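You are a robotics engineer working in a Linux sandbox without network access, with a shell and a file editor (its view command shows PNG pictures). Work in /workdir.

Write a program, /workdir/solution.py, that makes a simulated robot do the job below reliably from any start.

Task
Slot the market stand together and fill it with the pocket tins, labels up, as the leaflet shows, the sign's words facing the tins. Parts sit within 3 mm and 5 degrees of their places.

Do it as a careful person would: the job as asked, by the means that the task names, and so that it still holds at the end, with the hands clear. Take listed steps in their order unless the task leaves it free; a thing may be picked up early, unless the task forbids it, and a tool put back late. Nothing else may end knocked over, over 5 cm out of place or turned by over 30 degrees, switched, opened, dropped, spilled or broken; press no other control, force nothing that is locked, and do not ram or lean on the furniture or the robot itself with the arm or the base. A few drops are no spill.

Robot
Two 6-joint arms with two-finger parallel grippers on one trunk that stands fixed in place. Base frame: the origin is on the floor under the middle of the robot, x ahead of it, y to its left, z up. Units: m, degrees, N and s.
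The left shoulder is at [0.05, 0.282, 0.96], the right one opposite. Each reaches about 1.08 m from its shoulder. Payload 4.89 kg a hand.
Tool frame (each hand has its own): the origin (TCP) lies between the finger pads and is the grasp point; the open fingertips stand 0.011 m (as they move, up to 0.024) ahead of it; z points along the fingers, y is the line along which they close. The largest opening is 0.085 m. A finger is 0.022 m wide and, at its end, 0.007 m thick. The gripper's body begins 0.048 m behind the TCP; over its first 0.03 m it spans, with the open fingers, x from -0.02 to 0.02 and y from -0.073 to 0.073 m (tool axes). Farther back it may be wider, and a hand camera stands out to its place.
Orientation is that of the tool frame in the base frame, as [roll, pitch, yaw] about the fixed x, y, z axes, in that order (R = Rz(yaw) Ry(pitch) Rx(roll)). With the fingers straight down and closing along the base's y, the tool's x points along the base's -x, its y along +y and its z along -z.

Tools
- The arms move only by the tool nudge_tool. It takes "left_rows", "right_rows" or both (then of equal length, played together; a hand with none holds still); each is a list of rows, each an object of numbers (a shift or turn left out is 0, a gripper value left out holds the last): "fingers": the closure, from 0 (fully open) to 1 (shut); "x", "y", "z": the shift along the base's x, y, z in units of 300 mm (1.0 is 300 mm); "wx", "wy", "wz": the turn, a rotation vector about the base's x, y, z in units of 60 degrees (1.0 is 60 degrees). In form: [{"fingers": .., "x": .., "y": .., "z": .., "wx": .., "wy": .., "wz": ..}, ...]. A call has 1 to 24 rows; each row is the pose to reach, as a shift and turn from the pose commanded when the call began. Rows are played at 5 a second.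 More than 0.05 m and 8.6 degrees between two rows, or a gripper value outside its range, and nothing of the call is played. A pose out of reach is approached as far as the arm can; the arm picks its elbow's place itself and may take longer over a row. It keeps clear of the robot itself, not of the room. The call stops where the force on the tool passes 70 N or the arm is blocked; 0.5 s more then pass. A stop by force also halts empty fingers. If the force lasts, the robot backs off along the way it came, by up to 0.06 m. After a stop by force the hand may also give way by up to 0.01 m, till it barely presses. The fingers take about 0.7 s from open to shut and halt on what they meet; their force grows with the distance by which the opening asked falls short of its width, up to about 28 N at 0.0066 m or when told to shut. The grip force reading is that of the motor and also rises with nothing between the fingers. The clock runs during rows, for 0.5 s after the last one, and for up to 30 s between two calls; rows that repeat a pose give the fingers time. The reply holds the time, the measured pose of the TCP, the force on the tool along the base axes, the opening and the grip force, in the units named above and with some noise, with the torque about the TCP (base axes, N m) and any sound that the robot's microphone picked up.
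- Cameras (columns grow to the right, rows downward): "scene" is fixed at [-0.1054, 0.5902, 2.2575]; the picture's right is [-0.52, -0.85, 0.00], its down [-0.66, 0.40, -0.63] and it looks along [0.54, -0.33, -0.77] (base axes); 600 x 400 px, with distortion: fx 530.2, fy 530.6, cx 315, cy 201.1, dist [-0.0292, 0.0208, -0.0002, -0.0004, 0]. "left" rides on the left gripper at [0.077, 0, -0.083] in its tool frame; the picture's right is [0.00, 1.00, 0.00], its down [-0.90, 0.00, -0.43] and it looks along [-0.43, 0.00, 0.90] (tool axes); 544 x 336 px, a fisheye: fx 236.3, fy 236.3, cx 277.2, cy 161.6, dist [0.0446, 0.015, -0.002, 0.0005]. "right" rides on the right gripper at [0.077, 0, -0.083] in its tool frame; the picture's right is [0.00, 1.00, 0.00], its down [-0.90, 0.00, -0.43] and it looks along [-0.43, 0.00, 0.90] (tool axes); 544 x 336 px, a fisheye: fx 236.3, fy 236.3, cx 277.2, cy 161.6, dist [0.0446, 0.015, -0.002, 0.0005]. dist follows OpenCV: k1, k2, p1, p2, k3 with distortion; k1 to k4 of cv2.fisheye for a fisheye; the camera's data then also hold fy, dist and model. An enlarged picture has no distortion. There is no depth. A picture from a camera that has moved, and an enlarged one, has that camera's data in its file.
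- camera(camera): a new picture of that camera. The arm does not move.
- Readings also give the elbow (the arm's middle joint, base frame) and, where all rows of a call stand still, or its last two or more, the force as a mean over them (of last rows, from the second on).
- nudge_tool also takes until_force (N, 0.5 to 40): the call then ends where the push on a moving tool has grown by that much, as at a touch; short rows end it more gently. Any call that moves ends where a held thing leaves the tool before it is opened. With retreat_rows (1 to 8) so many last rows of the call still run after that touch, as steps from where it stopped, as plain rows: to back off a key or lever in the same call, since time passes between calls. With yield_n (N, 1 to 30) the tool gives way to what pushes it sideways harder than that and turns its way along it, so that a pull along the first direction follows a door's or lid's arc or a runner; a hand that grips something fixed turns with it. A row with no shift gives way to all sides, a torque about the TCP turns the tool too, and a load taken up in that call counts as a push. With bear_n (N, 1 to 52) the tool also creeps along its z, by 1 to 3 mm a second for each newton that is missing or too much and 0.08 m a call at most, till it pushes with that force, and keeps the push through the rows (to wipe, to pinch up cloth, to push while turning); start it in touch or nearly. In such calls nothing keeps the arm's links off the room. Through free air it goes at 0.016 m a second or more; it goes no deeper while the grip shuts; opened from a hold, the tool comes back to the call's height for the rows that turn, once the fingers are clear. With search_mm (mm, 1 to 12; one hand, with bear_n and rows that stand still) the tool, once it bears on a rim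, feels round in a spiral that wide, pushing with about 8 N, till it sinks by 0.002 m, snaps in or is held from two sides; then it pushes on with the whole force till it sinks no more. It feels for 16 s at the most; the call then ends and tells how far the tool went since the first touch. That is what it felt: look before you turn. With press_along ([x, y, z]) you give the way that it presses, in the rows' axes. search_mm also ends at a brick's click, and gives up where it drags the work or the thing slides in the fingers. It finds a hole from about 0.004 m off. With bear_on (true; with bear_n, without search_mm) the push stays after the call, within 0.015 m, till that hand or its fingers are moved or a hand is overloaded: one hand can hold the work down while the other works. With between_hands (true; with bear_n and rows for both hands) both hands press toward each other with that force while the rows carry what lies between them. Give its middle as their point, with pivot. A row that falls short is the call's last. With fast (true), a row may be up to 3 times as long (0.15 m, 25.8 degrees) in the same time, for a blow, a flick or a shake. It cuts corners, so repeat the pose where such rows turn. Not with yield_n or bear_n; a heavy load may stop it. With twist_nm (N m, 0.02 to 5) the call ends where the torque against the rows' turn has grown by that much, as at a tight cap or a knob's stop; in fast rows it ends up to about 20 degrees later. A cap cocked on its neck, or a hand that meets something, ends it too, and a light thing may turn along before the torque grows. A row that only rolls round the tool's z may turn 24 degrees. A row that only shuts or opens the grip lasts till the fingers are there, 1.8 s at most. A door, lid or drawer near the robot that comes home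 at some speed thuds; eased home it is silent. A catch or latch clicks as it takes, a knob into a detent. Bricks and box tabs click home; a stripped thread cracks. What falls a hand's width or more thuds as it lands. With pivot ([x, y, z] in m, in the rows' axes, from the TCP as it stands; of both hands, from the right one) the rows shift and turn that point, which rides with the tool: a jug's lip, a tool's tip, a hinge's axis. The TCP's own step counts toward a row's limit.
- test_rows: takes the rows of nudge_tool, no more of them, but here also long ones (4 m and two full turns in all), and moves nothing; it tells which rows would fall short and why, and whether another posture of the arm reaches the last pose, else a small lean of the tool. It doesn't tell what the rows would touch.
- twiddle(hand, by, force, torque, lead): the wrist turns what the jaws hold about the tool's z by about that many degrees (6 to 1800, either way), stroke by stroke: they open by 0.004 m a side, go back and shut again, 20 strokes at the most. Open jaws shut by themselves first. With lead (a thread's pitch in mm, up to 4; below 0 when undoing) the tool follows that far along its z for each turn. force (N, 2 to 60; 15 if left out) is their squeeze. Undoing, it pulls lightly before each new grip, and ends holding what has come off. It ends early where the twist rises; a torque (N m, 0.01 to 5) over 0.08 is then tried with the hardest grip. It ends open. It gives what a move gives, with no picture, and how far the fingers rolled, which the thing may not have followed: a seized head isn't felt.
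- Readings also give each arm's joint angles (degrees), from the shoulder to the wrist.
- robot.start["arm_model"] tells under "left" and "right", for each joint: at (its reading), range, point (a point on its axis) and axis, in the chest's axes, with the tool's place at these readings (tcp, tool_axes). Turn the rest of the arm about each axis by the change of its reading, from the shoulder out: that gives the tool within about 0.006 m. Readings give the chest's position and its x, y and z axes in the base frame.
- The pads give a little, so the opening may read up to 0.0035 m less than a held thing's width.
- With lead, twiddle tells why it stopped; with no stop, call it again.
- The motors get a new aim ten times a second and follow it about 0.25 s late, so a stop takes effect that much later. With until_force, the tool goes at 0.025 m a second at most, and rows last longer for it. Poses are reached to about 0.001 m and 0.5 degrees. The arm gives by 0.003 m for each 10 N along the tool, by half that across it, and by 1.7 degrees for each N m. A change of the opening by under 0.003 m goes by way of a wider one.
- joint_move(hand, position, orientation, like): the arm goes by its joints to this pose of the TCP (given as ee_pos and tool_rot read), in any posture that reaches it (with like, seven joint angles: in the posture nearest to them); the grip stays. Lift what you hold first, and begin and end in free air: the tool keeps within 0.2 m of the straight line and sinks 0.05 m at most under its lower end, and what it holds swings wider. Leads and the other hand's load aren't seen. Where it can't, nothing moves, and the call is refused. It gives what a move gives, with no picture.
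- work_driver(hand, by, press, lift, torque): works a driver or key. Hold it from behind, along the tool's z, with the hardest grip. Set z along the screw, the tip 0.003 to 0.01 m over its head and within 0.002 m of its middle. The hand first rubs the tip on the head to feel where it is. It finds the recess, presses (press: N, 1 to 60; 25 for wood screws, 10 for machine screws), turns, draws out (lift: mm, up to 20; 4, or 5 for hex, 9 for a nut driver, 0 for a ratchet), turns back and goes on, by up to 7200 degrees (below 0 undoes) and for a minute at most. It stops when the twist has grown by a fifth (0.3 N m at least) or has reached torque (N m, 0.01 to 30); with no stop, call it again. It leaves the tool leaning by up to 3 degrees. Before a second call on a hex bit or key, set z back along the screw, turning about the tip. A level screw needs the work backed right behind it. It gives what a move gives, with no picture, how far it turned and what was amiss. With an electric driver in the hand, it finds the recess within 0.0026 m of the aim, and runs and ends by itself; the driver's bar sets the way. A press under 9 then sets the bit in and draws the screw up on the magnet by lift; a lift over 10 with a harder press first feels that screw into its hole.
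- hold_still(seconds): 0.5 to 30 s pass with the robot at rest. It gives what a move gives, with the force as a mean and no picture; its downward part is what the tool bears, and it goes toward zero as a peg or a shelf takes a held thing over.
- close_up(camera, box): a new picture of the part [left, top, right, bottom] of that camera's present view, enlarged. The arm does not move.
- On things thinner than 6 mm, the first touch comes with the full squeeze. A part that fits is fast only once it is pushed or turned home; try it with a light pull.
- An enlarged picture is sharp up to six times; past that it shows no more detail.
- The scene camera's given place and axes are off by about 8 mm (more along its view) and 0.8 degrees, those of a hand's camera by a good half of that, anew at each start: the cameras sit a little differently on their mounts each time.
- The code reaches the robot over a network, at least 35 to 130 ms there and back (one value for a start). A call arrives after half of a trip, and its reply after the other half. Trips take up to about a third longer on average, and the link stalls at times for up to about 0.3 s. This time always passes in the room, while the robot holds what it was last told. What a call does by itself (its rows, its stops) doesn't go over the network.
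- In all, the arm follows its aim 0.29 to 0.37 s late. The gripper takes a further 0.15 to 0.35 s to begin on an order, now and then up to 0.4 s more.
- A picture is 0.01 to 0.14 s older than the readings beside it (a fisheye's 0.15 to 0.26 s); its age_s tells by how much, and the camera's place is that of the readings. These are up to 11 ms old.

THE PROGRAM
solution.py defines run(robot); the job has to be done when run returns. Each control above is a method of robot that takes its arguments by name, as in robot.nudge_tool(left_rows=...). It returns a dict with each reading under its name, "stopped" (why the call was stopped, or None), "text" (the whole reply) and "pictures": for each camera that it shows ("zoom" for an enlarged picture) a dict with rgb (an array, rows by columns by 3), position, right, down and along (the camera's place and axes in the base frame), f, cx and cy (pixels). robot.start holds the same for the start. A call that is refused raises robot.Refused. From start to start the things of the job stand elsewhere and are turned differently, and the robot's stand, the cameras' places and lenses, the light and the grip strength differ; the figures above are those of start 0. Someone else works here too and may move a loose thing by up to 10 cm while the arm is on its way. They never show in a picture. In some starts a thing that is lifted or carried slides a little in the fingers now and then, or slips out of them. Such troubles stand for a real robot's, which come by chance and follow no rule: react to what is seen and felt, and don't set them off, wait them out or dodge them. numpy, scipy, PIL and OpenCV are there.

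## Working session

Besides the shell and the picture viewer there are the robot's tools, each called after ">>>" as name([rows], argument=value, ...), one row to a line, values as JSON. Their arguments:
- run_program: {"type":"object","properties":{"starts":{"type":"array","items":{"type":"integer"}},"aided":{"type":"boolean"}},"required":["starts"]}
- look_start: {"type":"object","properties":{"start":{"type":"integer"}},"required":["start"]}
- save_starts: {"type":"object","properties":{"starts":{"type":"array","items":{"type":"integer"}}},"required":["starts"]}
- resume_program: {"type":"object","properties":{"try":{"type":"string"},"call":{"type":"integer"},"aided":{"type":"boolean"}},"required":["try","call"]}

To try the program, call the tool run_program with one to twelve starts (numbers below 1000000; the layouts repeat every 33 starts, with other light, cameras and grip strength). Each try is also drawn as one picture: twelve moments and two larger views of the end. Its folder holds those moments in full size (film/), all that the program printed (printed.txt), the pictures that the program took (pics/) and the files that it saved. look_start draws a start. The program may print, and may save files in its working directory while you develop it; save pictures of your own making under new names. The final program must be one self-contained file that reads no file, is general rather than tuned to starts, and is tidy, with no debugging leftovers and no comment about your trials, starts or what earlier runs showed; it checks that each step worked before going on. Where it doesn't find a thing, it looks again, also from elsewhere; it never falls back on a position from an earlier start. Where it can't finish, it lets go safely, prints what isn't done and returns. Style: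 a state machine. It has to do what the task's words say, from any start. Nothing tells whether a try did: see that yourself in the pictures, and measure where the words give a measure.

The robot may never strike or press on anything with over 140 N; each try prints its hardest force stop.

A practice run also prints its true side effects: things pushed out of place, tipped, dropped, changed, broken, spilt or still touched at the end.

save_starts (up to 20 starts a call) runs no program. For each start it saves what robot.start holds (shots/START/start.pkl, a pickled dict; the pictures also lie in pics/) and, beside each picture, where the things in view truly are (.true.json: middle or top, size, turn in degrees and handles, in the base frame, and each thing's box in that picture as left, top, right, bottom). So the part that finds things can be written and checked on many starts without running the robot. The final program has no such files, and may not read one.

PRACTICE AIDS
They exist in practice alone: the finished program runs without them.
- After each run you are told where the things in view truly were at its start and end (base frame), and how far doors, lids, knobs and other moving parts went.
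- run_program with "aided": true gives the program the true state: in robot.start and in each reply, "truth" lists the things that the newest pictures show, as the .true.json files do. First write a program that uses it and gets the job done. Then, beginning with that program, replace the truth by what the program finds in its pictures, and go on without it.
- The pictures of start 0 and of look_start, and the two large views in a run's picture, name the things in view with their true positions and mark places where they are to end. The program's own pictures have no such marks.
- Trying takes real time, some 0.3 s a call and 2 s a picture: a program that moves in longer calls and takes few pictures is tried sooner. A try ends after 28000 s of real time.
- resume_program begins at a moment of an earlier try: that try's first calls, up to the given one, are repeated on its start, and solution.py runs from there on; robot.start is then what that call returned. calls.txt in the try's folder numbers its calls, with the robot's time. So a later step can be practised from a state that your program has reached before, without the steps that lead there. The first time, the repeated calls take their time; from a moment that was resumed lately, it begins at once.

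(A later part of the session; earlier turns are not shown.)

```bash
cd /workdir && cat src/c_arm.py src/d_world.py
```

```text
# ---------------------------------------------------------------- the arms

LINK_RADIUS = 0.062
ROWS_PER_CALL = 21


class Halted(Exception):
    """A move through free air was stopped."""


@functools.lru_cache(maxsize=None)
def hand_points(opening_mm):
    boxes = np.vstack([gripper_boxes(opening_mm * MM), CAMERA_BOXES])
    fine = boxes[:, 1, 2] > -0.01
    return np.vstack([skin(boxes[fine], 5 * MM), skin(boxes[~fine], 13 * MM)])


def steps(start, end, length=0.04, angle=7.5):
    """Poses along the straight way from start (left out) to end."""
    distance, degrees = gap_between(start, end)
    count = max(1, int(np.ceil(max(distance / length, degrees / angle))))
    move, rotation = end[:3, 3] - start[:3, 3], rotation_between(start, end)
    return [placed(twist(np.r_[0, 0, 0, part * rotation]) @ start, start[:3, 3] + part * move)
            for part in np.arange(1, count + 1) / count]


class Arm:
    """One arm with its hand's camera. Each arm keeps its own measure of where the desk frame is."""

    def __init__(self, robot, name):
        def length(vector, axis):
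            return np.linalg.norm(np.cross(vector, axis))

        self.robot, self.name, self.reading = robot, name, robot.start
        model, chest = robot.start["arm_model"][name], np.array(robot.start["chest position"])
        joints, tcp = np.array(model["point"]), np.array(model["tcp"])
        across, fingers = np.array(model["axis"][1]), np.array(model["tool_axes"][2])
        self.base = chest + joints[0]
        self.upper, self.fore = length(joints[3] - joints[1], across), length(joints[4] - joints[3], across)
        self.link, self.hand = length(joints[6] - joints[5], fingers), (tcp - joints[5]) @ fingers
        self.offset = (joints[5] - joints[0]) @ across
        self.lens = {key: value for key, value in robot.start["pictures"][name].items() if key != "rgb"}
        self.lens_size = np.array(np.shape(robot.start["pictures"][name]["rgb"])[1::-1])
        self.aim = self.measured()
        self.mount = inverse(self.aim) @ camera_pose(self.lens)
        self.eye, self.desk, self.calibrated = self.mount, np.eye(4), False

    # What the arm reads.

    def read(self, key):
        return np.array(self.reading[f"{self.name}_{key}"], float)

    def measured(self):
        return placed(turn("xyz", self.read("tool_rot")), self.read("ee_pos"))

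    @property
    def pose(self):
        return inverse(self.desk) @ self.measured()

    @property
    def target(self):
        """The pose that the arm was last told to take."""
        return inverse(self.desk) @ self.aim

    @property
    def opening(self):
        return float(np.clip(self.read("grip_width"), 0, FULL_OPENING))

    @property
    def force(self):
        return self.read("force") @ self.desk[:3, :3]

    # Where the arm can go.

    def outward(self, position):
        """The level direction from the arm's base to a position."""
        direction = (position - carry(inverse(self.desk), self.base)) * (1, 1, 0)
        return direction / np.linalg.norm(direction)

    def bearing(self, position):
        x, y, _ = self.outward(position)
        return np.degrees(np.arctan2(y, x))

    def posture(self, pose):
        """The reach left to spare at a pose (below zero if it can't be taken), and points along the links."""
        x, y, z, position = (self.desk @ pose)[:3].T
        wrist = position - self.hand * z - self.base
        radius = max(np.hypot(*wrist[:2]), 0.2)
        angle = np.arctan2(wrist[1], wrist[0]) - np.arcsin(self.offset / radius)
        across = np.array([-np.sin(angle), np.cos(angle), 0])
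        link = np.cross(z, across)
        bend = np.linalg.norm(link) + 1e-9
        link /= bend
        end = wrist - self.link * link - self.offset * across
        span = np.linalg.norm(end)
        spare = self.upper + self.fore - span
        if spare < 0 or span < 0.25 or bend < 0.3 or abs(np.arctan2(link @ y, -link @ x)) > np.radians(168):
            return min(spare, -MM), None
        along = (self.upper ** 2 - self.fore ** 2 + span ** 2) / (2 * span)
        elbow = (along * end + np.sqrt(self.upper ** 2 - along ** 2) * np.cross(end, across)) / span
        links = np.vstack([np.linspace(elbow, end, 6), np.linspace(end, wrist - self.link * link, 3)[1:], wrist])
        return spare, carry(inverse(self.desk), links + self.base)

    def room(self, pose, opening, solids, load=None):
        """The spare reach and the clearance of the hand, its load (points in the tool frame) and the links."""
        spare, links = self.posture(pose)
        if spare < SPARE_REACH:
            return spare, -1.0
        points = hand_points(round(opening / MM))
        points = points if load is None else np.vstack([points, load])
        return spare, min(clearance(carry(pose, points), solids), clearance(links, solids, 0.1) - LINK_RADIUS)

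    def route(self, goal, solids, load=None, margin=0.018):
        """Corners of a clear way to the goal, the lowest that is found; None if there is none."""
        start = self.target
        ends = [(end[:3, 3], self.room(end, self.opening, solids, load)[1]) for end in (start, goal)]

        def clear(a, b):
            for pose in steps(a, b, 0.015, 5)[::-1]:
                needed = min(margin, *(free - 1.5 * MM + 0.2 * np.linalg.norm(pose[:3, 3] - at) for at, free in ends))
                spare, free = self.room(pose, self.opening, solids, load)
                if spare < SPARE_REACH or free < needed:
                    return False
            return True

        def raised(pose, height, pull):
            return shift(*(max(height - pose[2, 3], 0) * UP - pull * self.outward(pose[:3, 3]))) @ pose

        if ends[1][1] < 0:
            return None
        if clear(start, goal):
            return [goal]
        lowest = min(start[2, 3], goal[2, 3])
        for height in lowest + np.array([0.03, 0.06, 0.09, 0.12, 0.16, 0.2, 0.25, 0.3]):
            pulls = (0, 0.03, 0.07, 0.14)
            firsts = [p for p in (raised(start, height, pull) for pull in pulls) if clear(start, p)]
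            lasts = [p for p in (raised(goal, height, pull) for pull in pulls) if firsts and clear(goal, p)]
            for first, last in itertools.product(firsts, lasts):
                if clear(first, last):
                    return [first, last, goal]
            for first, last in itertools.product(firsts[-1:], lasts[-1:]):
                middle = (first[:3, 3] + last[:3, 3]) / 2
                neutral = placed(hand_pose(self.bearing(middle), 20), middle)
                if clear(first, neutral) and clear(neutral, last):
                    return [first, neutral, last, goal]
        return None

    def vantage(self, point, heading, tilt, distance, solids):
        """A free pose from which the camera looks at a point, as near as may be to the one asked for."""
        aside = np.cross(self.outward(point), UP)
        for farther, swing, lean in sorted(itertools.product((0, 0.04, 0.08, 0.13), (0, -20, 20, -40, 40), range(0, 50, 7)),
                                           key=lambda o: 250 * o[0] + 0.6 * abs(o[1]) + o[2]):
            pose = twist(np.r_[0, 0, 0, np.radians(lean) * aside]) @ hand_pose(heading + swing, tilt)
            pose = placed(pose, point - carry(pose @ self.eye, (0, 0, distance + farther)))
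            spare, free = self.room(pose, FULL_OPENING, solids)
            if spare > 0.015 and free > 0.02 and (pose @ self.eye)[2, 2] < -0.4:
                return pose
        return None

    # Moving.

    def play(self, poses, opening=None, **options):
        """Play poses as rows; gives the reason if the move was stopped."""
        for first in range(0, len(poses), ROWS_PER_CALL):
            aims = [self.desk @ pose for pose in poses[first:first + ROWS_PER_CALL]]
            grip = {} if opening is None else {"fingers": float(np.clip(1 - opening / FULL_OPENING, 0, 1))}
            rows = [np.r_[(aim - self.aim)[:3, 3] / 0.3, np.degrees(rotation_between(self.aim, aim)) / 60] for aim in aims]
            rows = [dict(zip(("x", "y", "z", "wx", "wy", "wz"), row.tolist()), **grip) for row in rows]
            self.reading = self.robot.nudge_tool(**{f"{self.name}_rows": rows}, **options)
            stopped = self.reading["stopped"]
            if stopped:
                self.aim = self.stopped_aim([self.aim, *aims], stopped)
                return stopped
            self.aim = aims[-1]
        return None

    def stopped_aim(self, aims, reason):
        """What the arm is told to hold after a stop: a pose on the rows' line, or else the one it has."""
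        measured = self.measured()
        line = [pose for a, b in zip(aims, aims[1:]) for pose in [a, *steps(a, b, 0.2 * MM, 0.1)]] if "row's line" in reason else []
        return min(line, key=lambda pose: gap_between(pose, measured)[0], default=measured)

    def follow(self, corners, opening=None, length=0.04):
        """Go through free air by these corners and come to rest."""
        poses = [self.target]
        for corner in corners:
            poses += steps(poses[-1], corner, length)
            poses.append(corner)
        stopped = self.play(poses[1:] + [corners[-1]], opening)
        if stopped:
            raise Halted(stopped)

    def creep(self, *corners):
        """A short, slow move, after which the order held is checked against where the hand is."""
        self.follow(corners, length=0.006)
        change = twist(np.r_[0, 0, 0, 0.3 * rotation_between(self.aim, self.measured())])
        self.aim = placed(change @ self.aim, (0.7 * self.aim + 0.3 * self.measured())[:3, 3])

    def feel(self, goal, force, length):
        """Move toward a goal until something resists; tells whether something did."""
        return self.play(steps(self.target, goal, length, 1) + [goal], until_force=force)

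    def set_fingers(self, opening):
        return self.play([self.target] * 3, opening)

    # Looking.

    def look(self, points):
        """An enlarged picture that holds these points."""
        local = carry(inverse(self.pose @ self.eye), points)
        flat = np.clip(local[:, :2] / np.maximum(local[:, 2:], 0.02), -1.3, 1.3)
        half = np.clip(np.ptp(flat, axis=0).max() / 2 + 0.04, 0.2, 1.1)
        u, v = np.clip((flat.min(0) + flat.max(0)) / 2, (half - 1.4, -0.6), (1.4 - half, 0.6))
        corners = distort(self.lens, np.array([[u - half, v, 1], [u + half, v, 1]]))
        box = [corners[0, 0], corners[:, 1].mean() - 8, corners[1, 0], corners[:, 1].mean() + 8]
        picture = self.robot.close_up(camera=self.name, box=[int(round(b)) for b in box])["pictures"]["zoom"]
        return View(picture, inverse(self.desk) @ camera_pose(picture) @ inverse(self.mount), self.eye, self.opening)

    def calibrate(self, sightings):
        """Find the camera's true seat and the desk frame from (view, plinth's pose in it) pairs."""
        matches = []
        for view, pose in sightings:
            index, found, normals, strength, _ = view.match(PLINTH, pose, 0.8 * MM)
            seen = strength > 0
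            matches.append((view, PLINTH.points[index[seen]], found[seen], normals[seen]))

        def changes(x):
            return self.mount @ twist(x[:6]), twist(np.r_[x[6:9], 0, 0, x[9]])

        def errors(x):
            eye, plinth = changes(x)
            parts = [x[:6] / ([0.02] * 3 + [0.02] * 3)]
            for view, points, found, normals in matches:
                local = carry(inverse(view.tool @ eye) @ plinth, points)
                parts.append(np.sum((view.centre + view.f * local[:, :2] / local[:, 2:] - found) * normals, 1))
            return np.concatenate(parts)

        rough = least_squares(errors, np.zeros(10), x_scale=0.01).x
        result = least_squares(errors, rough, x_scale=0.01, loss="cauchy", f_scale=0.4)
        self.calibrated = np.median(np.abs(result.fun)) < 0.6
        log(self.name, "calibration", result.x[:3] * 1e3, np.degrees(result.x[3:6]), "residual %.2f" % np.median(np.abs(result.fun)))  #dev
        if self.calibrated:
            self.eye, plinth = changes(result.x)
            self.desk = self.desk @ plinth


# ---------------------------------------------------------------- what stands on the desk

ROOM = (np.eye(4), boxes_mm((-240, 560, -610, 620, -60, -22),  # the desk
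                            (-700, 560, -700, -625, -60, 900),  # the wall beside it
                            (-700, 560, 620, 900, -60, 150),  # the counter on its other side
                            (195, 560, -300, 250, -22, 40), (210, 560, -300, 250, -22, 270)))  # the leaflet
UNSEEN = (np.eye(4), boxes_mm((-240, 200, -610, 620, -22, 140)))
LOW_THINGS = (np.eye(4), boxes_mm((-240, 200, -610, 620, -22, 8)))
OTHER_HAND = boxes_mm((-60, 100, -80, 80, -320, 20), (-80, 170, -80, 80, -320, -170))
RACK = boxes_mm((-78, -52, -14, 14, 0, 13), (52, 78, -14, 14, 0, 13))
RAILS = boxes_mm((-64, -51, -45, 45, -8, 0), (51, 64, -45, 45, -8, 0))
SPOTS = [(-0.03, -0.40), (-0.03, -0.20), (-0.10, 0.03), (0.0, 0.28)]
MORE_SPOTS = [(-0.14, -0.48), (0.08, -0.48), (0.08, -0.25), (-0.14, -0.25), (-0.14, 0.0), (0.05, 0.0),
              (-0.12, 0.22), (0.08, 0.22), (0.0, 0.42)]
SPINS = {SIDE: (0,), SHELF: (0, 180), SIGN: (0,), TIN: range(0, 360, 15)}  # turns that leave a thing the same
REST_Z = {SIDE: MAT_Z, SHELF: MAT_Z + 8 * MM, SIGN: MAT_Z}


class Thing:
    def __init__(self, shape, pose, colour=None):
        self.shape, self.pose, self.colour = shape, pose, colour
        self.place = None

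    @property
    def solid(self):
        return self.pose, self.shape.boxes

    @property
    def middle(self):
        return carry(self.pose, self.shape.middle)

    def outline(self, margin=0.0):
        """The corners of a box round the thing."""
        low, high = self.shape.skin.min(0) - margin, self.shape.skin.max(0) + margin
        return carry(self.pose, list(itertools.product(*zip(low, high))))


class Place:
    """Where a thing belongs: on the plinth, or on what fills the places below it."""

    def __init__(self, name, shape, spot, depth, below=(), colour=None):
        self.name, self.shape, self.spot, self.depth = name, shape, spot, depth
        self.below, self.colour, self.thing, self.tries = below, colour, None, 0

    def home(self):
        points = [carry(place.thing.pose, self.spot) for place in self.below]
        if self.shape is SIDE:
            return self.below[0].thing.pose @ shift(*self.spot)
        if self.shape is TIN:
            return shift(*points[0])
        x, y, _ = points[1] - points[0]
        return shift(*np.mean(points, axis=0)) @ turn("z", np.degrees(np.arctan2(y, x)))

    def misfit(self, pose):
        """How far (m, degrees) a thing at this pose is from sitting here."""
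        home = self.home()
        distance = np.linalg.norm(carry(pose, self.shape.middle) - carry(home, self.shape.middle))
        if self.shape.round:
            return distance, tilt_of(pose)
        return distance, min(gap_between(pose, home @ turn("z", spin))[1] for spin in SPINS[self.shape])


def places_on(plinth):
    """The places in the leaflet's order."""
    ground = Place("plinth", PLINTH, None, 0)
    ground.thing = plinth
    sides = [Place(f"{name} side", SIDE, (GROOVE_X, y, -GROOVE_DEPTH), GROOVE_DEPTH, [ground])
             for name, y in (("left", GROOVE_Y), ("right", -GROOVE_Y))]
    shelves = [Place(f"{name} shelf", SHELF, (x, 0, z), TAB_HEIGHT, sides)
               for name, (x, z) in zip(("lowest", "middle", "top"), TABS)]
    tins = [Place(f"{colour} tin {number}", TIN, (x, 0, POCKET_FLOOR), 11 * MM - POCKET_FLOOR, [shelf], colour)
            for colour, shelf in zip(ROW_COLOURS, shelves) for number, x in enumerate(POCKETS, 1)]
    return sides + shelves + tins + [Place("sign", SIGN, (FORK_X, 0, SIGN_SEAT), FORK_TOP - SIGN_SEAT, sides)]


def label_of(pose, view, solids=()):
    """Which salve the label at this pose stands for; None if no printed label is seen there."""
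    x, y = np.mgrid[-16:17:1.0, -16:17:1.0].reshape(2, -1)
    points = carry(pose, np.c_[x, y, np.full_like(x, 19)][np.hypot(x, y) < 16.5] * MM)
    points = points[view.shows(points, solids)]
    if len(points) < 300:
        return None
    colours = view.colours(points)
    r, g, b = np.median(colours, axis=0)
    darkest = colours[:, np.argmin((r, g, b))]
    printed = (np.percentile(darkest, 96) - np.median(darkest)) / max(r, g, b)
    log("label", pose[:3, 3] * 1e3, (r, g, b), "printed %.2f" % printed, level=2)  #dev
    if printed < 0.1:
        return None
    return "lavender" if b > g else "comfrey" if g > r else "calendula"


class Desk:
    """The things that have been seen, and the fixtures that hold them."""

    def __init__(self):
        self.plinth = Thing(PLINTH, np.eye(4))
        self.things, self.fixtures = [], []
        self.places, self.surveyed = places_on(self.plinth), False

    def solids(self, *without):
        return [thing.solid for thing in [self.plinth, *self.things] if thing not in without]

    def loose(self, shape, colour=None):
        return [t for t in self.things if t.shape is shape and not t.place and colour in (None, t.colour)]

    def count(self, shape, colour=None):
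        return sum(t.shape is shape and colour in (None, t.colour) for t in self.things)

    def missing(self):
        wanted = [(SIDE, None, 2), (SHELF, None, 3), (SIGN, None, 1)] + [(TIN, c, 3) for c in ROW_COLOURS]
        return {shape for shape, colour, number in wanted if self.count(shape, colour) < number}

    def is_free(self, shape, pose):
        """Whether a thing could be at this pose without being inside a known one."""
        core = shape.middle + 0.8 * (shape.skin - shape.middle)
        return clearance(carry(pose, core), self.solids()) > 0

    def add(self, thing):
        if not self.surveyed and thing.shape is not TIN:
            self.fixtures.append((thing.pose, RAILS if thing.shape is SHELF else RACK))
        self.things.append(thing)

    def refind(self, thing, view):
        """The best fit of a thing near where it was last seen."""
        guesses, sigma = [thing.pose], (5, 5, 3, 1, 1, 3)
        if thing.shape is TIN:
            sigma, at = (5, 5, 8, 15, 15, 0), thing.pose[:2, 3]
            guesses += [guess for z in (DESK_Z, MAT_Z)
                        for guess in scan(TIN, [shift(z=z)], [view], at - 0.014, at + 0.014, 2 * MM, 1)]
        fits = [fit_pose(thing.shape, guess, [view], sigma, 4 * MM, self.solids(thing)) for guess in guesses]
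        return max(fits, key=lambda fit: fit.count)

    def notice(self, shape, view, spot, radius, headings=range(-12, 13, 3)):
        """Add the things of this shape that a view shows near a spot."""
        low, high = np.maximum(spot[:2] - radius, (-0.24, -0.6)), np.minimum(spot[:2] + radius, (0.2, 0.6))
        if shape is TIN:
            turns, sigma = [shift(z=z) for z in (DESK_Z, MAT_Z)], (5, 5, 4, 8, 8, 0)
            guesses = scan(shape, turns, [view], low, high, 2.5 * MM, 24)
        else:
            turns, sigma = [shift(z=REST_Z[shape]) @ turn("z", a) for a in headings], (5, 5, 3, 0.5, 0.3, 3)
            guesses = scan(shape, turns, [view], low, high, 4 * MM, 8)
        for _ in range(2):
            fits = [fit_pose(shape, guess, [view], sigma, 4 * MM, self.solids()) for guess in guesses
                    if self.is_free(shape, guess)]
            known = len(self.things)
            for fit in sorted(fits, key=lambda fit: -fit.count):
                log("candidate", shape.name, ps(fit.pose), "%.2f" % fit.support, fit.count, level=2)  #dev
                if not fit.good(0.62, 30 if shape is TIN else 100) or not self.is_free(shape, fit.pose):
                    continue
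                colour = label_of(fit.pose, view, self.solids()) if shape is TIN else None
                if colour or shape is not TIN:
                    self.add(Thing(shape, fit.pose, colour))
                    log("found", shape.name, colour or "", ps(fit.pose), "%.2f" % fit.support, fit.count)  #dev
            if len(self.things) == known or shape is TIN:
                break
```

```bash
cd /workdir && cat src/e_plan.py src/f_job.py
```

```text
# ---------------------------------------------------------------- choosing a grasp

STANDOFF = 0.05  # how far back along the fingers the hand waits before it goes in
HOVER = 0.022  # how high over its place's mouth a thing is brought
PLAY = {SIDE: 0.018, SHELF: 0.012, SIGN: 0.02, TIN: 0.016}  # how much wider than the thing the hand opens
RELEASE_PLAY = 0.007
LEANS = {SIDE: (0,), SHELF: (0, 2, 4, 6), SIGN: (0, 3, 6, 9, 12, 15), TIN: (0,)}


def back(tool, distance):
    return tool @ shift(z=-distance)


def grips(shape):
    """Ways to hold a thing: what each costs, and the tool's pose in the thing's frame."""
    tip = fingertip(shape.grip_width)
    for heading, tilt in itertools.product((0, 180), range(-55, 56, 5)):
        hand, sine, cosine = hand_pose(heading, tilt), abs(np.sin(np.radians(tilt))), np.cos(np.radians(tilt))
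        if shape is TIN and heading == 0 and abs(tilt) <= 45:
            edge = np.clip(0.2 * tilt, -6, 6) * MM
            height = 5.5 * MM + (11 * MM - abs(edge)) * sine
            yield 0.1 * abs(tilt - 10), shift(z=height) @ hand @ shift(-edge, 0, -tip)
        elif shape is SIDE and abs(tilt) <= 45:
            yield 0.1 * abs(tilt - 15), shift(26 * MM, 0, 82 * MM) @ hand
        elif shape is SHELF and heading == 0:
            for x in (0, -15, 15, -30, 30):
                yield 0.1 * (abs(tilt) + abs(x)), shift(x * MM, 0, tip * cosine + 11 * MM * sine - 4 * MM) @ hand
        elif shape is SIGN:
            for x in range(-80, 81, 20):
                yield 0.06 * (abs(tilt) + abs(x)), shift(x * MM, 0, max(46 * MM, 67 * MM - 48 * MM * cosine + 20 * MM * sine)) @ hand


def leaning(place, lean):
    """A place's pose, tipped toward the robot about the line at which the thing enters."""
    home = place.home()
    pivot = home[:3, 3] + (FORK_TOP - SIGN_SEAT - 19 * MM if place.shape is SIGN else 5 * MM) * UP
    return shift(*pivot) @ turn("y", -lean) @ shift(*-pivot) @ home


def strain(arm, poses, opening, solids):
    """What it costs the arm to pass these poses, the first being the one at work; infinite if it can't."""
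    if min(arm.posture(pose)[0] for pose in poses) < SPARE_REACH + 2 * MM:
        return np.inf
    spares, frees = np.array([arm.room(pose, opening, solids) for pose in poses]).T
    if frees.min() < 0.8 * MM:
        return np.inf
    return 120 * max(0, 0.04 - spares.min()) + 1500 * max(0, 0.006 - frees[1:].min()) + 30 * (0.03 - frees[-1])


def best_pick(arm, thing, grip, solids):
    """The cost and the tool's pose of the best way to take a thing with this grip."""
    options = []
    for spin in SPINS[thing.shape]:
        tool = thing.pose @ turn("z", spin) @ grip
        poses = [tool, back(tool, 0.008), back(tool, 0.025), back(tool, STANDOFF), shift(z=0.04) @ tool]
        twisted = abs(wrap(heading_of(tool) - arm.bearing(tool[:3, 3])))
        options.append((0.01 * twisted + strain(arm, poses, thing.shape.grip_width + PLAY[thing.shape], solids), tool))
    return min(options, key=lambda option: option[0])


def best_put(arm, place, grip, solids):
    """The cost, the spin and the lean of the best way to fill a place with this grip."""
    options = []
    for lean in LEANS[place.shape]:
        for spin in SPINS[place.shape]:
            tool = leaning(place, lean) @ turn("z", spin) @ grip
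            if place.shape is TIN and abs(tool[1, 1]) < 0.7:
                continue
            poses = [tool, back(tool, 0.008), shift(z=place.depth + HOVER) @ tool, back(tool, STANDOFF)]
            twisted = abs(wrap(heading_of(tool) - arm.bearing(tool[:3, 3])))
            cost = 0.01 * twisted + 1.2 * lean + strain(arm, poses, place.shape.grip_width + RELEASE_PLAY, solids)
            options.append((cost, spin, lean))
    return min(options)


def plan_grasp(arm, thing, place, solids, limit=np.inf):
    """The cost and the tool's pose of the best grasp for bringing a thing to a place, if any costs under the limit."""
    best = None
    for cost, grip in sorted(grips(thing.shape), key=lambda option: option[0]):
        if cost < limit and clearance(carry(grip, hand_points(round(thing.shape.grip_width / MM) + 12)), [(np.eye(4), thing.shape.boxes)]) > 3 * MM:
            cost += best_put(arm, place, grip, solids)[0]
            if cost < limit:
                more, tool = best_pick(arm, thing, grip, solids)
                if cost + more < limit:
                    limit, best = cost + more, tool
    return limit, best


# ---------------------------------------------------------------- the job

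PECKS = [(0, 0)] + [(radius * x, radius * y) for radius in (0.7, 1.4, 2.1) for x, y in
                    ((0, 1), (0, -1), (1, 0), (-1, 0), (0.8, 0.6), (-0.8, -0.6), (0.8, -0.6), (-0.8, 0.6))]


class State(enum.Enum):
    FIND_PLINTH = enum.auto()
    CALIBRATE = enum.auto()
    SURVEY = enum.auto()
    CHOOSE = enum.auto()
    INSPECT = enum.auto()
    APPROACH = enum.auto()
    GRASP = enum.auto()
    CARRY = enum.auto()
    ALIGN = enum.auto()
    SEAT = enum.auto()
    RELEASE = enum.auto()
    VERIFY = enum.auto()
    GIVE_UP = enum.auto()
    DONE = enum.auto()


class Job:
    def __init__(self, robot):
        self.robot = robot
        self.arms = [Arm(robot, name) for name in ("left", "right")]
        self.desk = Desk()
        self.surveys = 0
        self.arm = self.place = self.thing = self.sighting = None
        self.grip = self.spin = self.lean = None
        self.state = State.FIND_PLINTH

    def step(self):
        self.state = getattr(self, self.state.name.lower())()

    # Getting about.

    def other(self, arm):
        return self.arms[1 - self.arms.index(arm)]

    def obstacles(self, arm, *without):
        solids = [ROOM, (self.other(arm).pose, OTHER_HAND), *self.desk.fixtures, *self.desk.solids(*without)]
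        return solids if self.desk.surveyed else solids + [UNSEEN]

    def travel(self, arm, goal, opening=None):
        corners = goal is not None and arm.route(goal, self.obstacles(arm) + [LOW_THINGS])
        if corners:
            arm.follow(corners, opening)
        return bool(corners)

    def park(self, arm):
        position = arm.base + (0.38, 0.6 * arm.offset, 0.14)
        goal = inverse(arm.desk) @ placed(hand_pose(0, 0), position)
        return gap_between(arm.pose, goal)[0] < 0.01 or self.travel(arm, goal, FULL_OPENING)

    def view(self, arm, point, swing, tilt, distance, radius):
        """Look at the surroundings of a point, from a side given by swing."""
        self.park(self.other(arm))
        pose = arm.vantage(point, arm.bearing(point) + swing, tilt, distance, self.obstacles(arm))
        if not self.travel(arm, pose, FULL_OPENING):
            return None
        axes = (arm.pose @ arm.eye)[:3, :2].T
        return arm.look(point + radius * np.vstack([axes, -axes]))

    def nearest_arms(self, point):
        return sorted(self.arms, key=lambda arm: np.linalg.norm(carry(arm.desk, point) - arm.base))

    def sight_plinth(self, arm, swing, tilt, distance, slack):
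        view = self.view(arm, np.zeros(3), swing, tilt, distance, 0.165 + slack / 2)
        if view is None:
            return None
        heights = np.arange(-slack, slack + MM, 0.012)
        guesses = [guess for z in heights for guess in
                   scan(PLINTH, [shift(z=z) @ turn("z", a) for a in (-5, -2.5, 0, 2.5, 5)], [view],
                        (-slack - 0.01,) * 2, (slack + 0.01,) * 2, 4 * MM, 1)]
        fits = [fit_pose(PLINTH, guess, [view], (10, 10, 20, 1, 1, 3), 5 * MM) for guess in guesses]
        fit = max(fits, key=lambda fit: fit.count, default=None)
        log(arm.name, "plinth", fit and (ps(fit.pose), round(fit.support, 2), fit.count))  #dev
        return (view, fit.pose) if fit and fit.good(0.6, 120) else None

    # The states.

    def find_plinth(self):
        pictures = list(self.robot.start["pictures"].values())
        for _ in range(3):
            for rough in spot_plinth(pictures):
                for arm in self.arms:
                    arm.desk = rough
                sighting = self.sight_plinth(self.nearest_arms(np.zeros(3))[0], 0, 0, 0.44, 0.072)
                if sighting:
                    for arm in self.arms:
                        arm.desk = rough @ placed(turn("z", heading_of(sighting[1])), sighting[1][:3, 3])
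                    return State.CALIBRATE
            for arm in self.arms:
                self.park(arm)
            pictures = [self.robot.camera(camera=name)["pictures"][name] for name in ("scene", "left", "right")]
        return State.GIVE_UP

    def calibrate(self):
        for arm in self.nearest_arms(np.zeros(3)):
            if np.linalg.norm(arm.desk[:2, 3] - arm.base[:2]) > 1.03:
                continue
            sightings = []
            for swing, tilt, distance in [(-55, 0, 0.32), (0, -18, 0.3), (55, 0, 0.32), (0, 22, 0.34),
                                          (-30, 15, 0.36), (30, 15, 0.36), (0, 0, 0.3)]:
                sighting = self.sight_plinth(arm, swing, tilt, distance, 0.024)
                sightings += [sighting] if sighting else []
                if len(sightings) >= 4:
                    arm.calibrate(sightings)
                if arm.calibrated:
                    break
            log(arm.name, "desk", ps(arm.desk))  #dev
        return State.SURVEY if any(arm.calibrated for arm in self.arms) else State.GIVE_UP

    def survey(self):
        if self.surveys > 3:
            return State.GIVE_UP
        for spot in SPOTS[::-1] if self.arms[0].pose[0, 3] > self.arms[1].pose[0, 3] else SPOTS:
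            point = np.array([*spot, MAT_Z])
            arm = next(arm for arm in self.nearest_arms(point) if arm.calibrated)
            view = self.view(arm, point, 0, -5, 0.37, 0.23)
            for shape in (SIDE, SIGN, SHELF, TIN):
                if view and shape in self.desk.missing():
                    self.desk.notice(shape, view, point, 0.26 if shape is TIN else 0.16)
        self.surveys += 1
        self.desk.surveyed = True
        return State.CHOOSE

    def choose(self):
        self.place = next((place for place in self.desk.places if not place.thing), None)
        if self.place is None:
            return State.DONE
        self.place.tries += 1
        if self.place.tries > 4:
            return State.GIVE_UP
        best, last_arm = np.inf, self.arm
        for thing in self.desk.loose(self.place.shape, self.place.colour):
            for arm in self.nearest_arms(thing.middle):
                extra = 0.6 * (arm is not last_arm) + 10 * (0.5 - abs(thing.pose[1, 3])) * (thing.shape is SHELF)
                if arm.calibrated:
                    cost, tool = plan_grasp(arm, thing, self.place, self.obstacles(arm, thing), best - extra)
                    if tool is not None:
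                        best, self.arm, self.thing, self.grip = cost + extra, arm, thing, inverse(thing.pose) @ tool
        log(self.place.name, "cost %.1f" % best, best < np.inf and (self.arm.name, ps(self.thing.pose), ps(self.grip)))  #dev
        return State.INSPECT if best < np.inf else State.SURVEY

    def inspect(self):
        arm, thing = self.arm, self.thing
        facing = wrap(heading_of(thing.pose @ self.grip) - arm.bearing(thing.middle))
        swing = facing - np.copysign(45, facing)
        small = thing.shape is TIN
        view = self.view(arm, thing.middle, swing, 10, 0.19 if small else 0.28, 0.07 if small else 0.14)
        fit = view and self.desk.refind(thing, view)
        log("inspect", fit and (ps(fit.pose), round(fit.support, 2), fit.count))  #dev
        if not fit or not fit.good():
            self.desk.things.remove(thing)
            return State.SURVEY
        thing.pose, self.sighting = fit.pose, view
        return State.APPROACH

    def approach(self):
        arm, thing = self.arm, self.thing
        if not self.travel(arm, back(thing.pose @ self.grip, STANDOFF), thing.shape.grip_width + PLAY[thing.shape]):
            return State.CHOOSE
        view = arm.look(thing.outline(0.01))
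        sigma = (3, 3, 3, 6, 6, 0) if thing.shape is TIN else (3, 3, 3, 1, 1, 2)
        fit = fit_pose(thing.shape, thing.pose, [self.sighting, view], sigma, 2 * MM, self.desk.solids(thing))
        log("approach", ps(fit.pose), np.round(fit.shares, 2) * 100, fit.count)  #dev
        if not fit.good():
            return State.INSPECT
        thing.pose = fit.pose
        return State.GRASP

    def grasp(self):
        arm, thing = self.arm, self.thing
        tool = thing.pose @ self.grip
        arm.creep(back(tool, 0.03))
        stopped = arm.feel(tool, 6, 0.004)
        log("grasp", stopped, ps(inverse(tool) @ arm.pose), arm.force)  #dev
        arm.set_fingers(0)
        log("closed", arm.opening * 1e3, arm.read("grip_force"), ps(inverse(tool) @ arm.pose), arm.force)  #dev
        self.grip = inverse(thing.pose) @ arm.pose
        lifted = shift(z=0.04) @ arm.target
        stopped = arm.play(steps(arm.target, lifted, 0.008) + [lifted] * 2)
        log("lifted", stopped, arm.opening * 1e3, arm.force)  #dev
        return State.CARRY

    def over_place(self, height):
        """The tool's pose that holds the thing this high over its place."""
        return shift(z=height) @ leaning(self.place, self.lean) @ turn("z", self.spin) @ self.grip

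    def carry(self):
        arm, thing, place = self.arm, self.thing, self.place
        solids = self.obstacles(arm, thing)
        cost, self.spin, self.lean = best_put(arm, place, self.grip, solids)
        load = carry(inverse(self.grip), thing.shape.skin)
        corners = arm.route(self.over_place(place.depth + HOVER), solids + [LOW_THINGS], load)
        log("carry", cost, self.spin, self.lean, corners and len(corners))  #dev
        if not corners:
            return State.GIVE_UP
        arm.follow(corners, length=0.03)
        return State.ALIGN

    def align(self):
        arm, thing, place = self.arm, self.thing, self.place
        for height in (0.005, 0.004):
            thing.pose = arm.pose @ inverse(self.grip)
            view = arm.look(np.vstack([thing.outline(0.03), carry(place.home(), thing.shape.skin)]))
            sigma = (4, 1, 4, 2, 6, 0) if thing.shape is TIN else (4, 1, 4, 1, 4, 1)
            fit = fit_pose(thing.shape, view.tool @ inverse(self.grip), [view], sigma, 3 * MM, self.desk.solids(thing))
            log("in hand", ps(self.grip @ inverse(view.tool) @ fit.pose), round(fit.support, 2), fit.count, "pads", (inverse(view.tool) @ fit.pose @ shift(*self.grip[:3, 3]))[1, 3].round(4), (inverse(view.tool) @ fit.pose)[1, [0, 2]] * 57.3)  #dev
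            if fit.good():
                self.grip, thing.pose = inverse(fit.pose) @ view.tool, fit.pose
            for below in place.below:
                support = below.thing
                fit = fit_pose(support.shape, support.pose, [view], (1, 1, 0.3, 0.05, 0.05, 0.3), 2 * MM, self.desk.solids(support))
                log("  support", ps(inverse(support.pose) @ fit.pose), round(fit.support, 2), fit.count)  #dev
            goal = self.over_place(place.depth + height)
            arm.creep(goal)
            log("  off goal", ps(inverse(place.home()) @ arm.pose @ inverse(self.grip) @ turn("z", -self.spin)))  #dev
        return State.SEAT

    def seat(self):
        arm, place = self.arm, self.place
        height = place.depth + 2 * MM
        for x, y in PECKS:
            aside = shift(x * MM, y * MM)
            arm.creep(placed(arm.target, [*arm.target[:2, 3], self.over_place(height)[2, 3]]), aside @ self.over_place(height))
            stopped = arm.feel(aside @ self.over_place(-2.5 * MM), 4, 1.2 * MM)
            left = (arm.pose - self.over_place(0))[2, 3]
            log("peck", round(x, 1), round(y, 1), bool(stopped), (arm.pose - self.over_place(0))[:3, 3] * 1e3, np.degrees(rotation_between(self.over_place(0), arm.pose)), arm.force)  #dev
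            if left < 1.5 * MM:
                break
            height = left + 2.5 * MM
        return State.RELEASE

    def release(self):
        arm, thing = self.arm, self.thing
        thing.pose = arm.pose @ inverse(self.grip)
        arm.set_fingers(thing.shape.grip_width + RELEASE_PLAY)
        log("released", arm.opening * 1e3, arm.force)  #dev
        arm.follow([back(arm.target, STANDOFF)], length=0.015)
        return State.VERIFY

    def verify(self):
        arm, thing, place = self.arm, self.thing, self.place
        guess = place.home() @ turn("z", self.spin)
        views = [arm.look(thing.outline(0.02))]
        small = thing.shape is TIN
        view = self.view(arm, thing.middle, 0, 15, 0.19 if small else 0.3, 0.05 if small else 0.14)
        views += [view] if view else []
        fit = fit_pose(thing.shape, guess, views, (3, 3, 3, 5, 5, 0 if small else 2), 4 * MM, self.desk.solids(thing))
        log("verify", ps(inverse(guess) @ fit.pose), np.round(fit.shares, 2) * 100, fit.count)  #dev
        thing.pose = fit.pose
        distance, angle = place.misfit(fit.pose)
        if not fit.good() or distance > 5 * MM:
            return State.GIVE_UP
        thing.place, place.thing = place, thing
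        return State.CHOOSE

    def give_up(self):
        print("Not done")
        return State.DONE


def run(robot):
    job = Job(robot)
    while job.state is not State.DONE:
        job.step()
```

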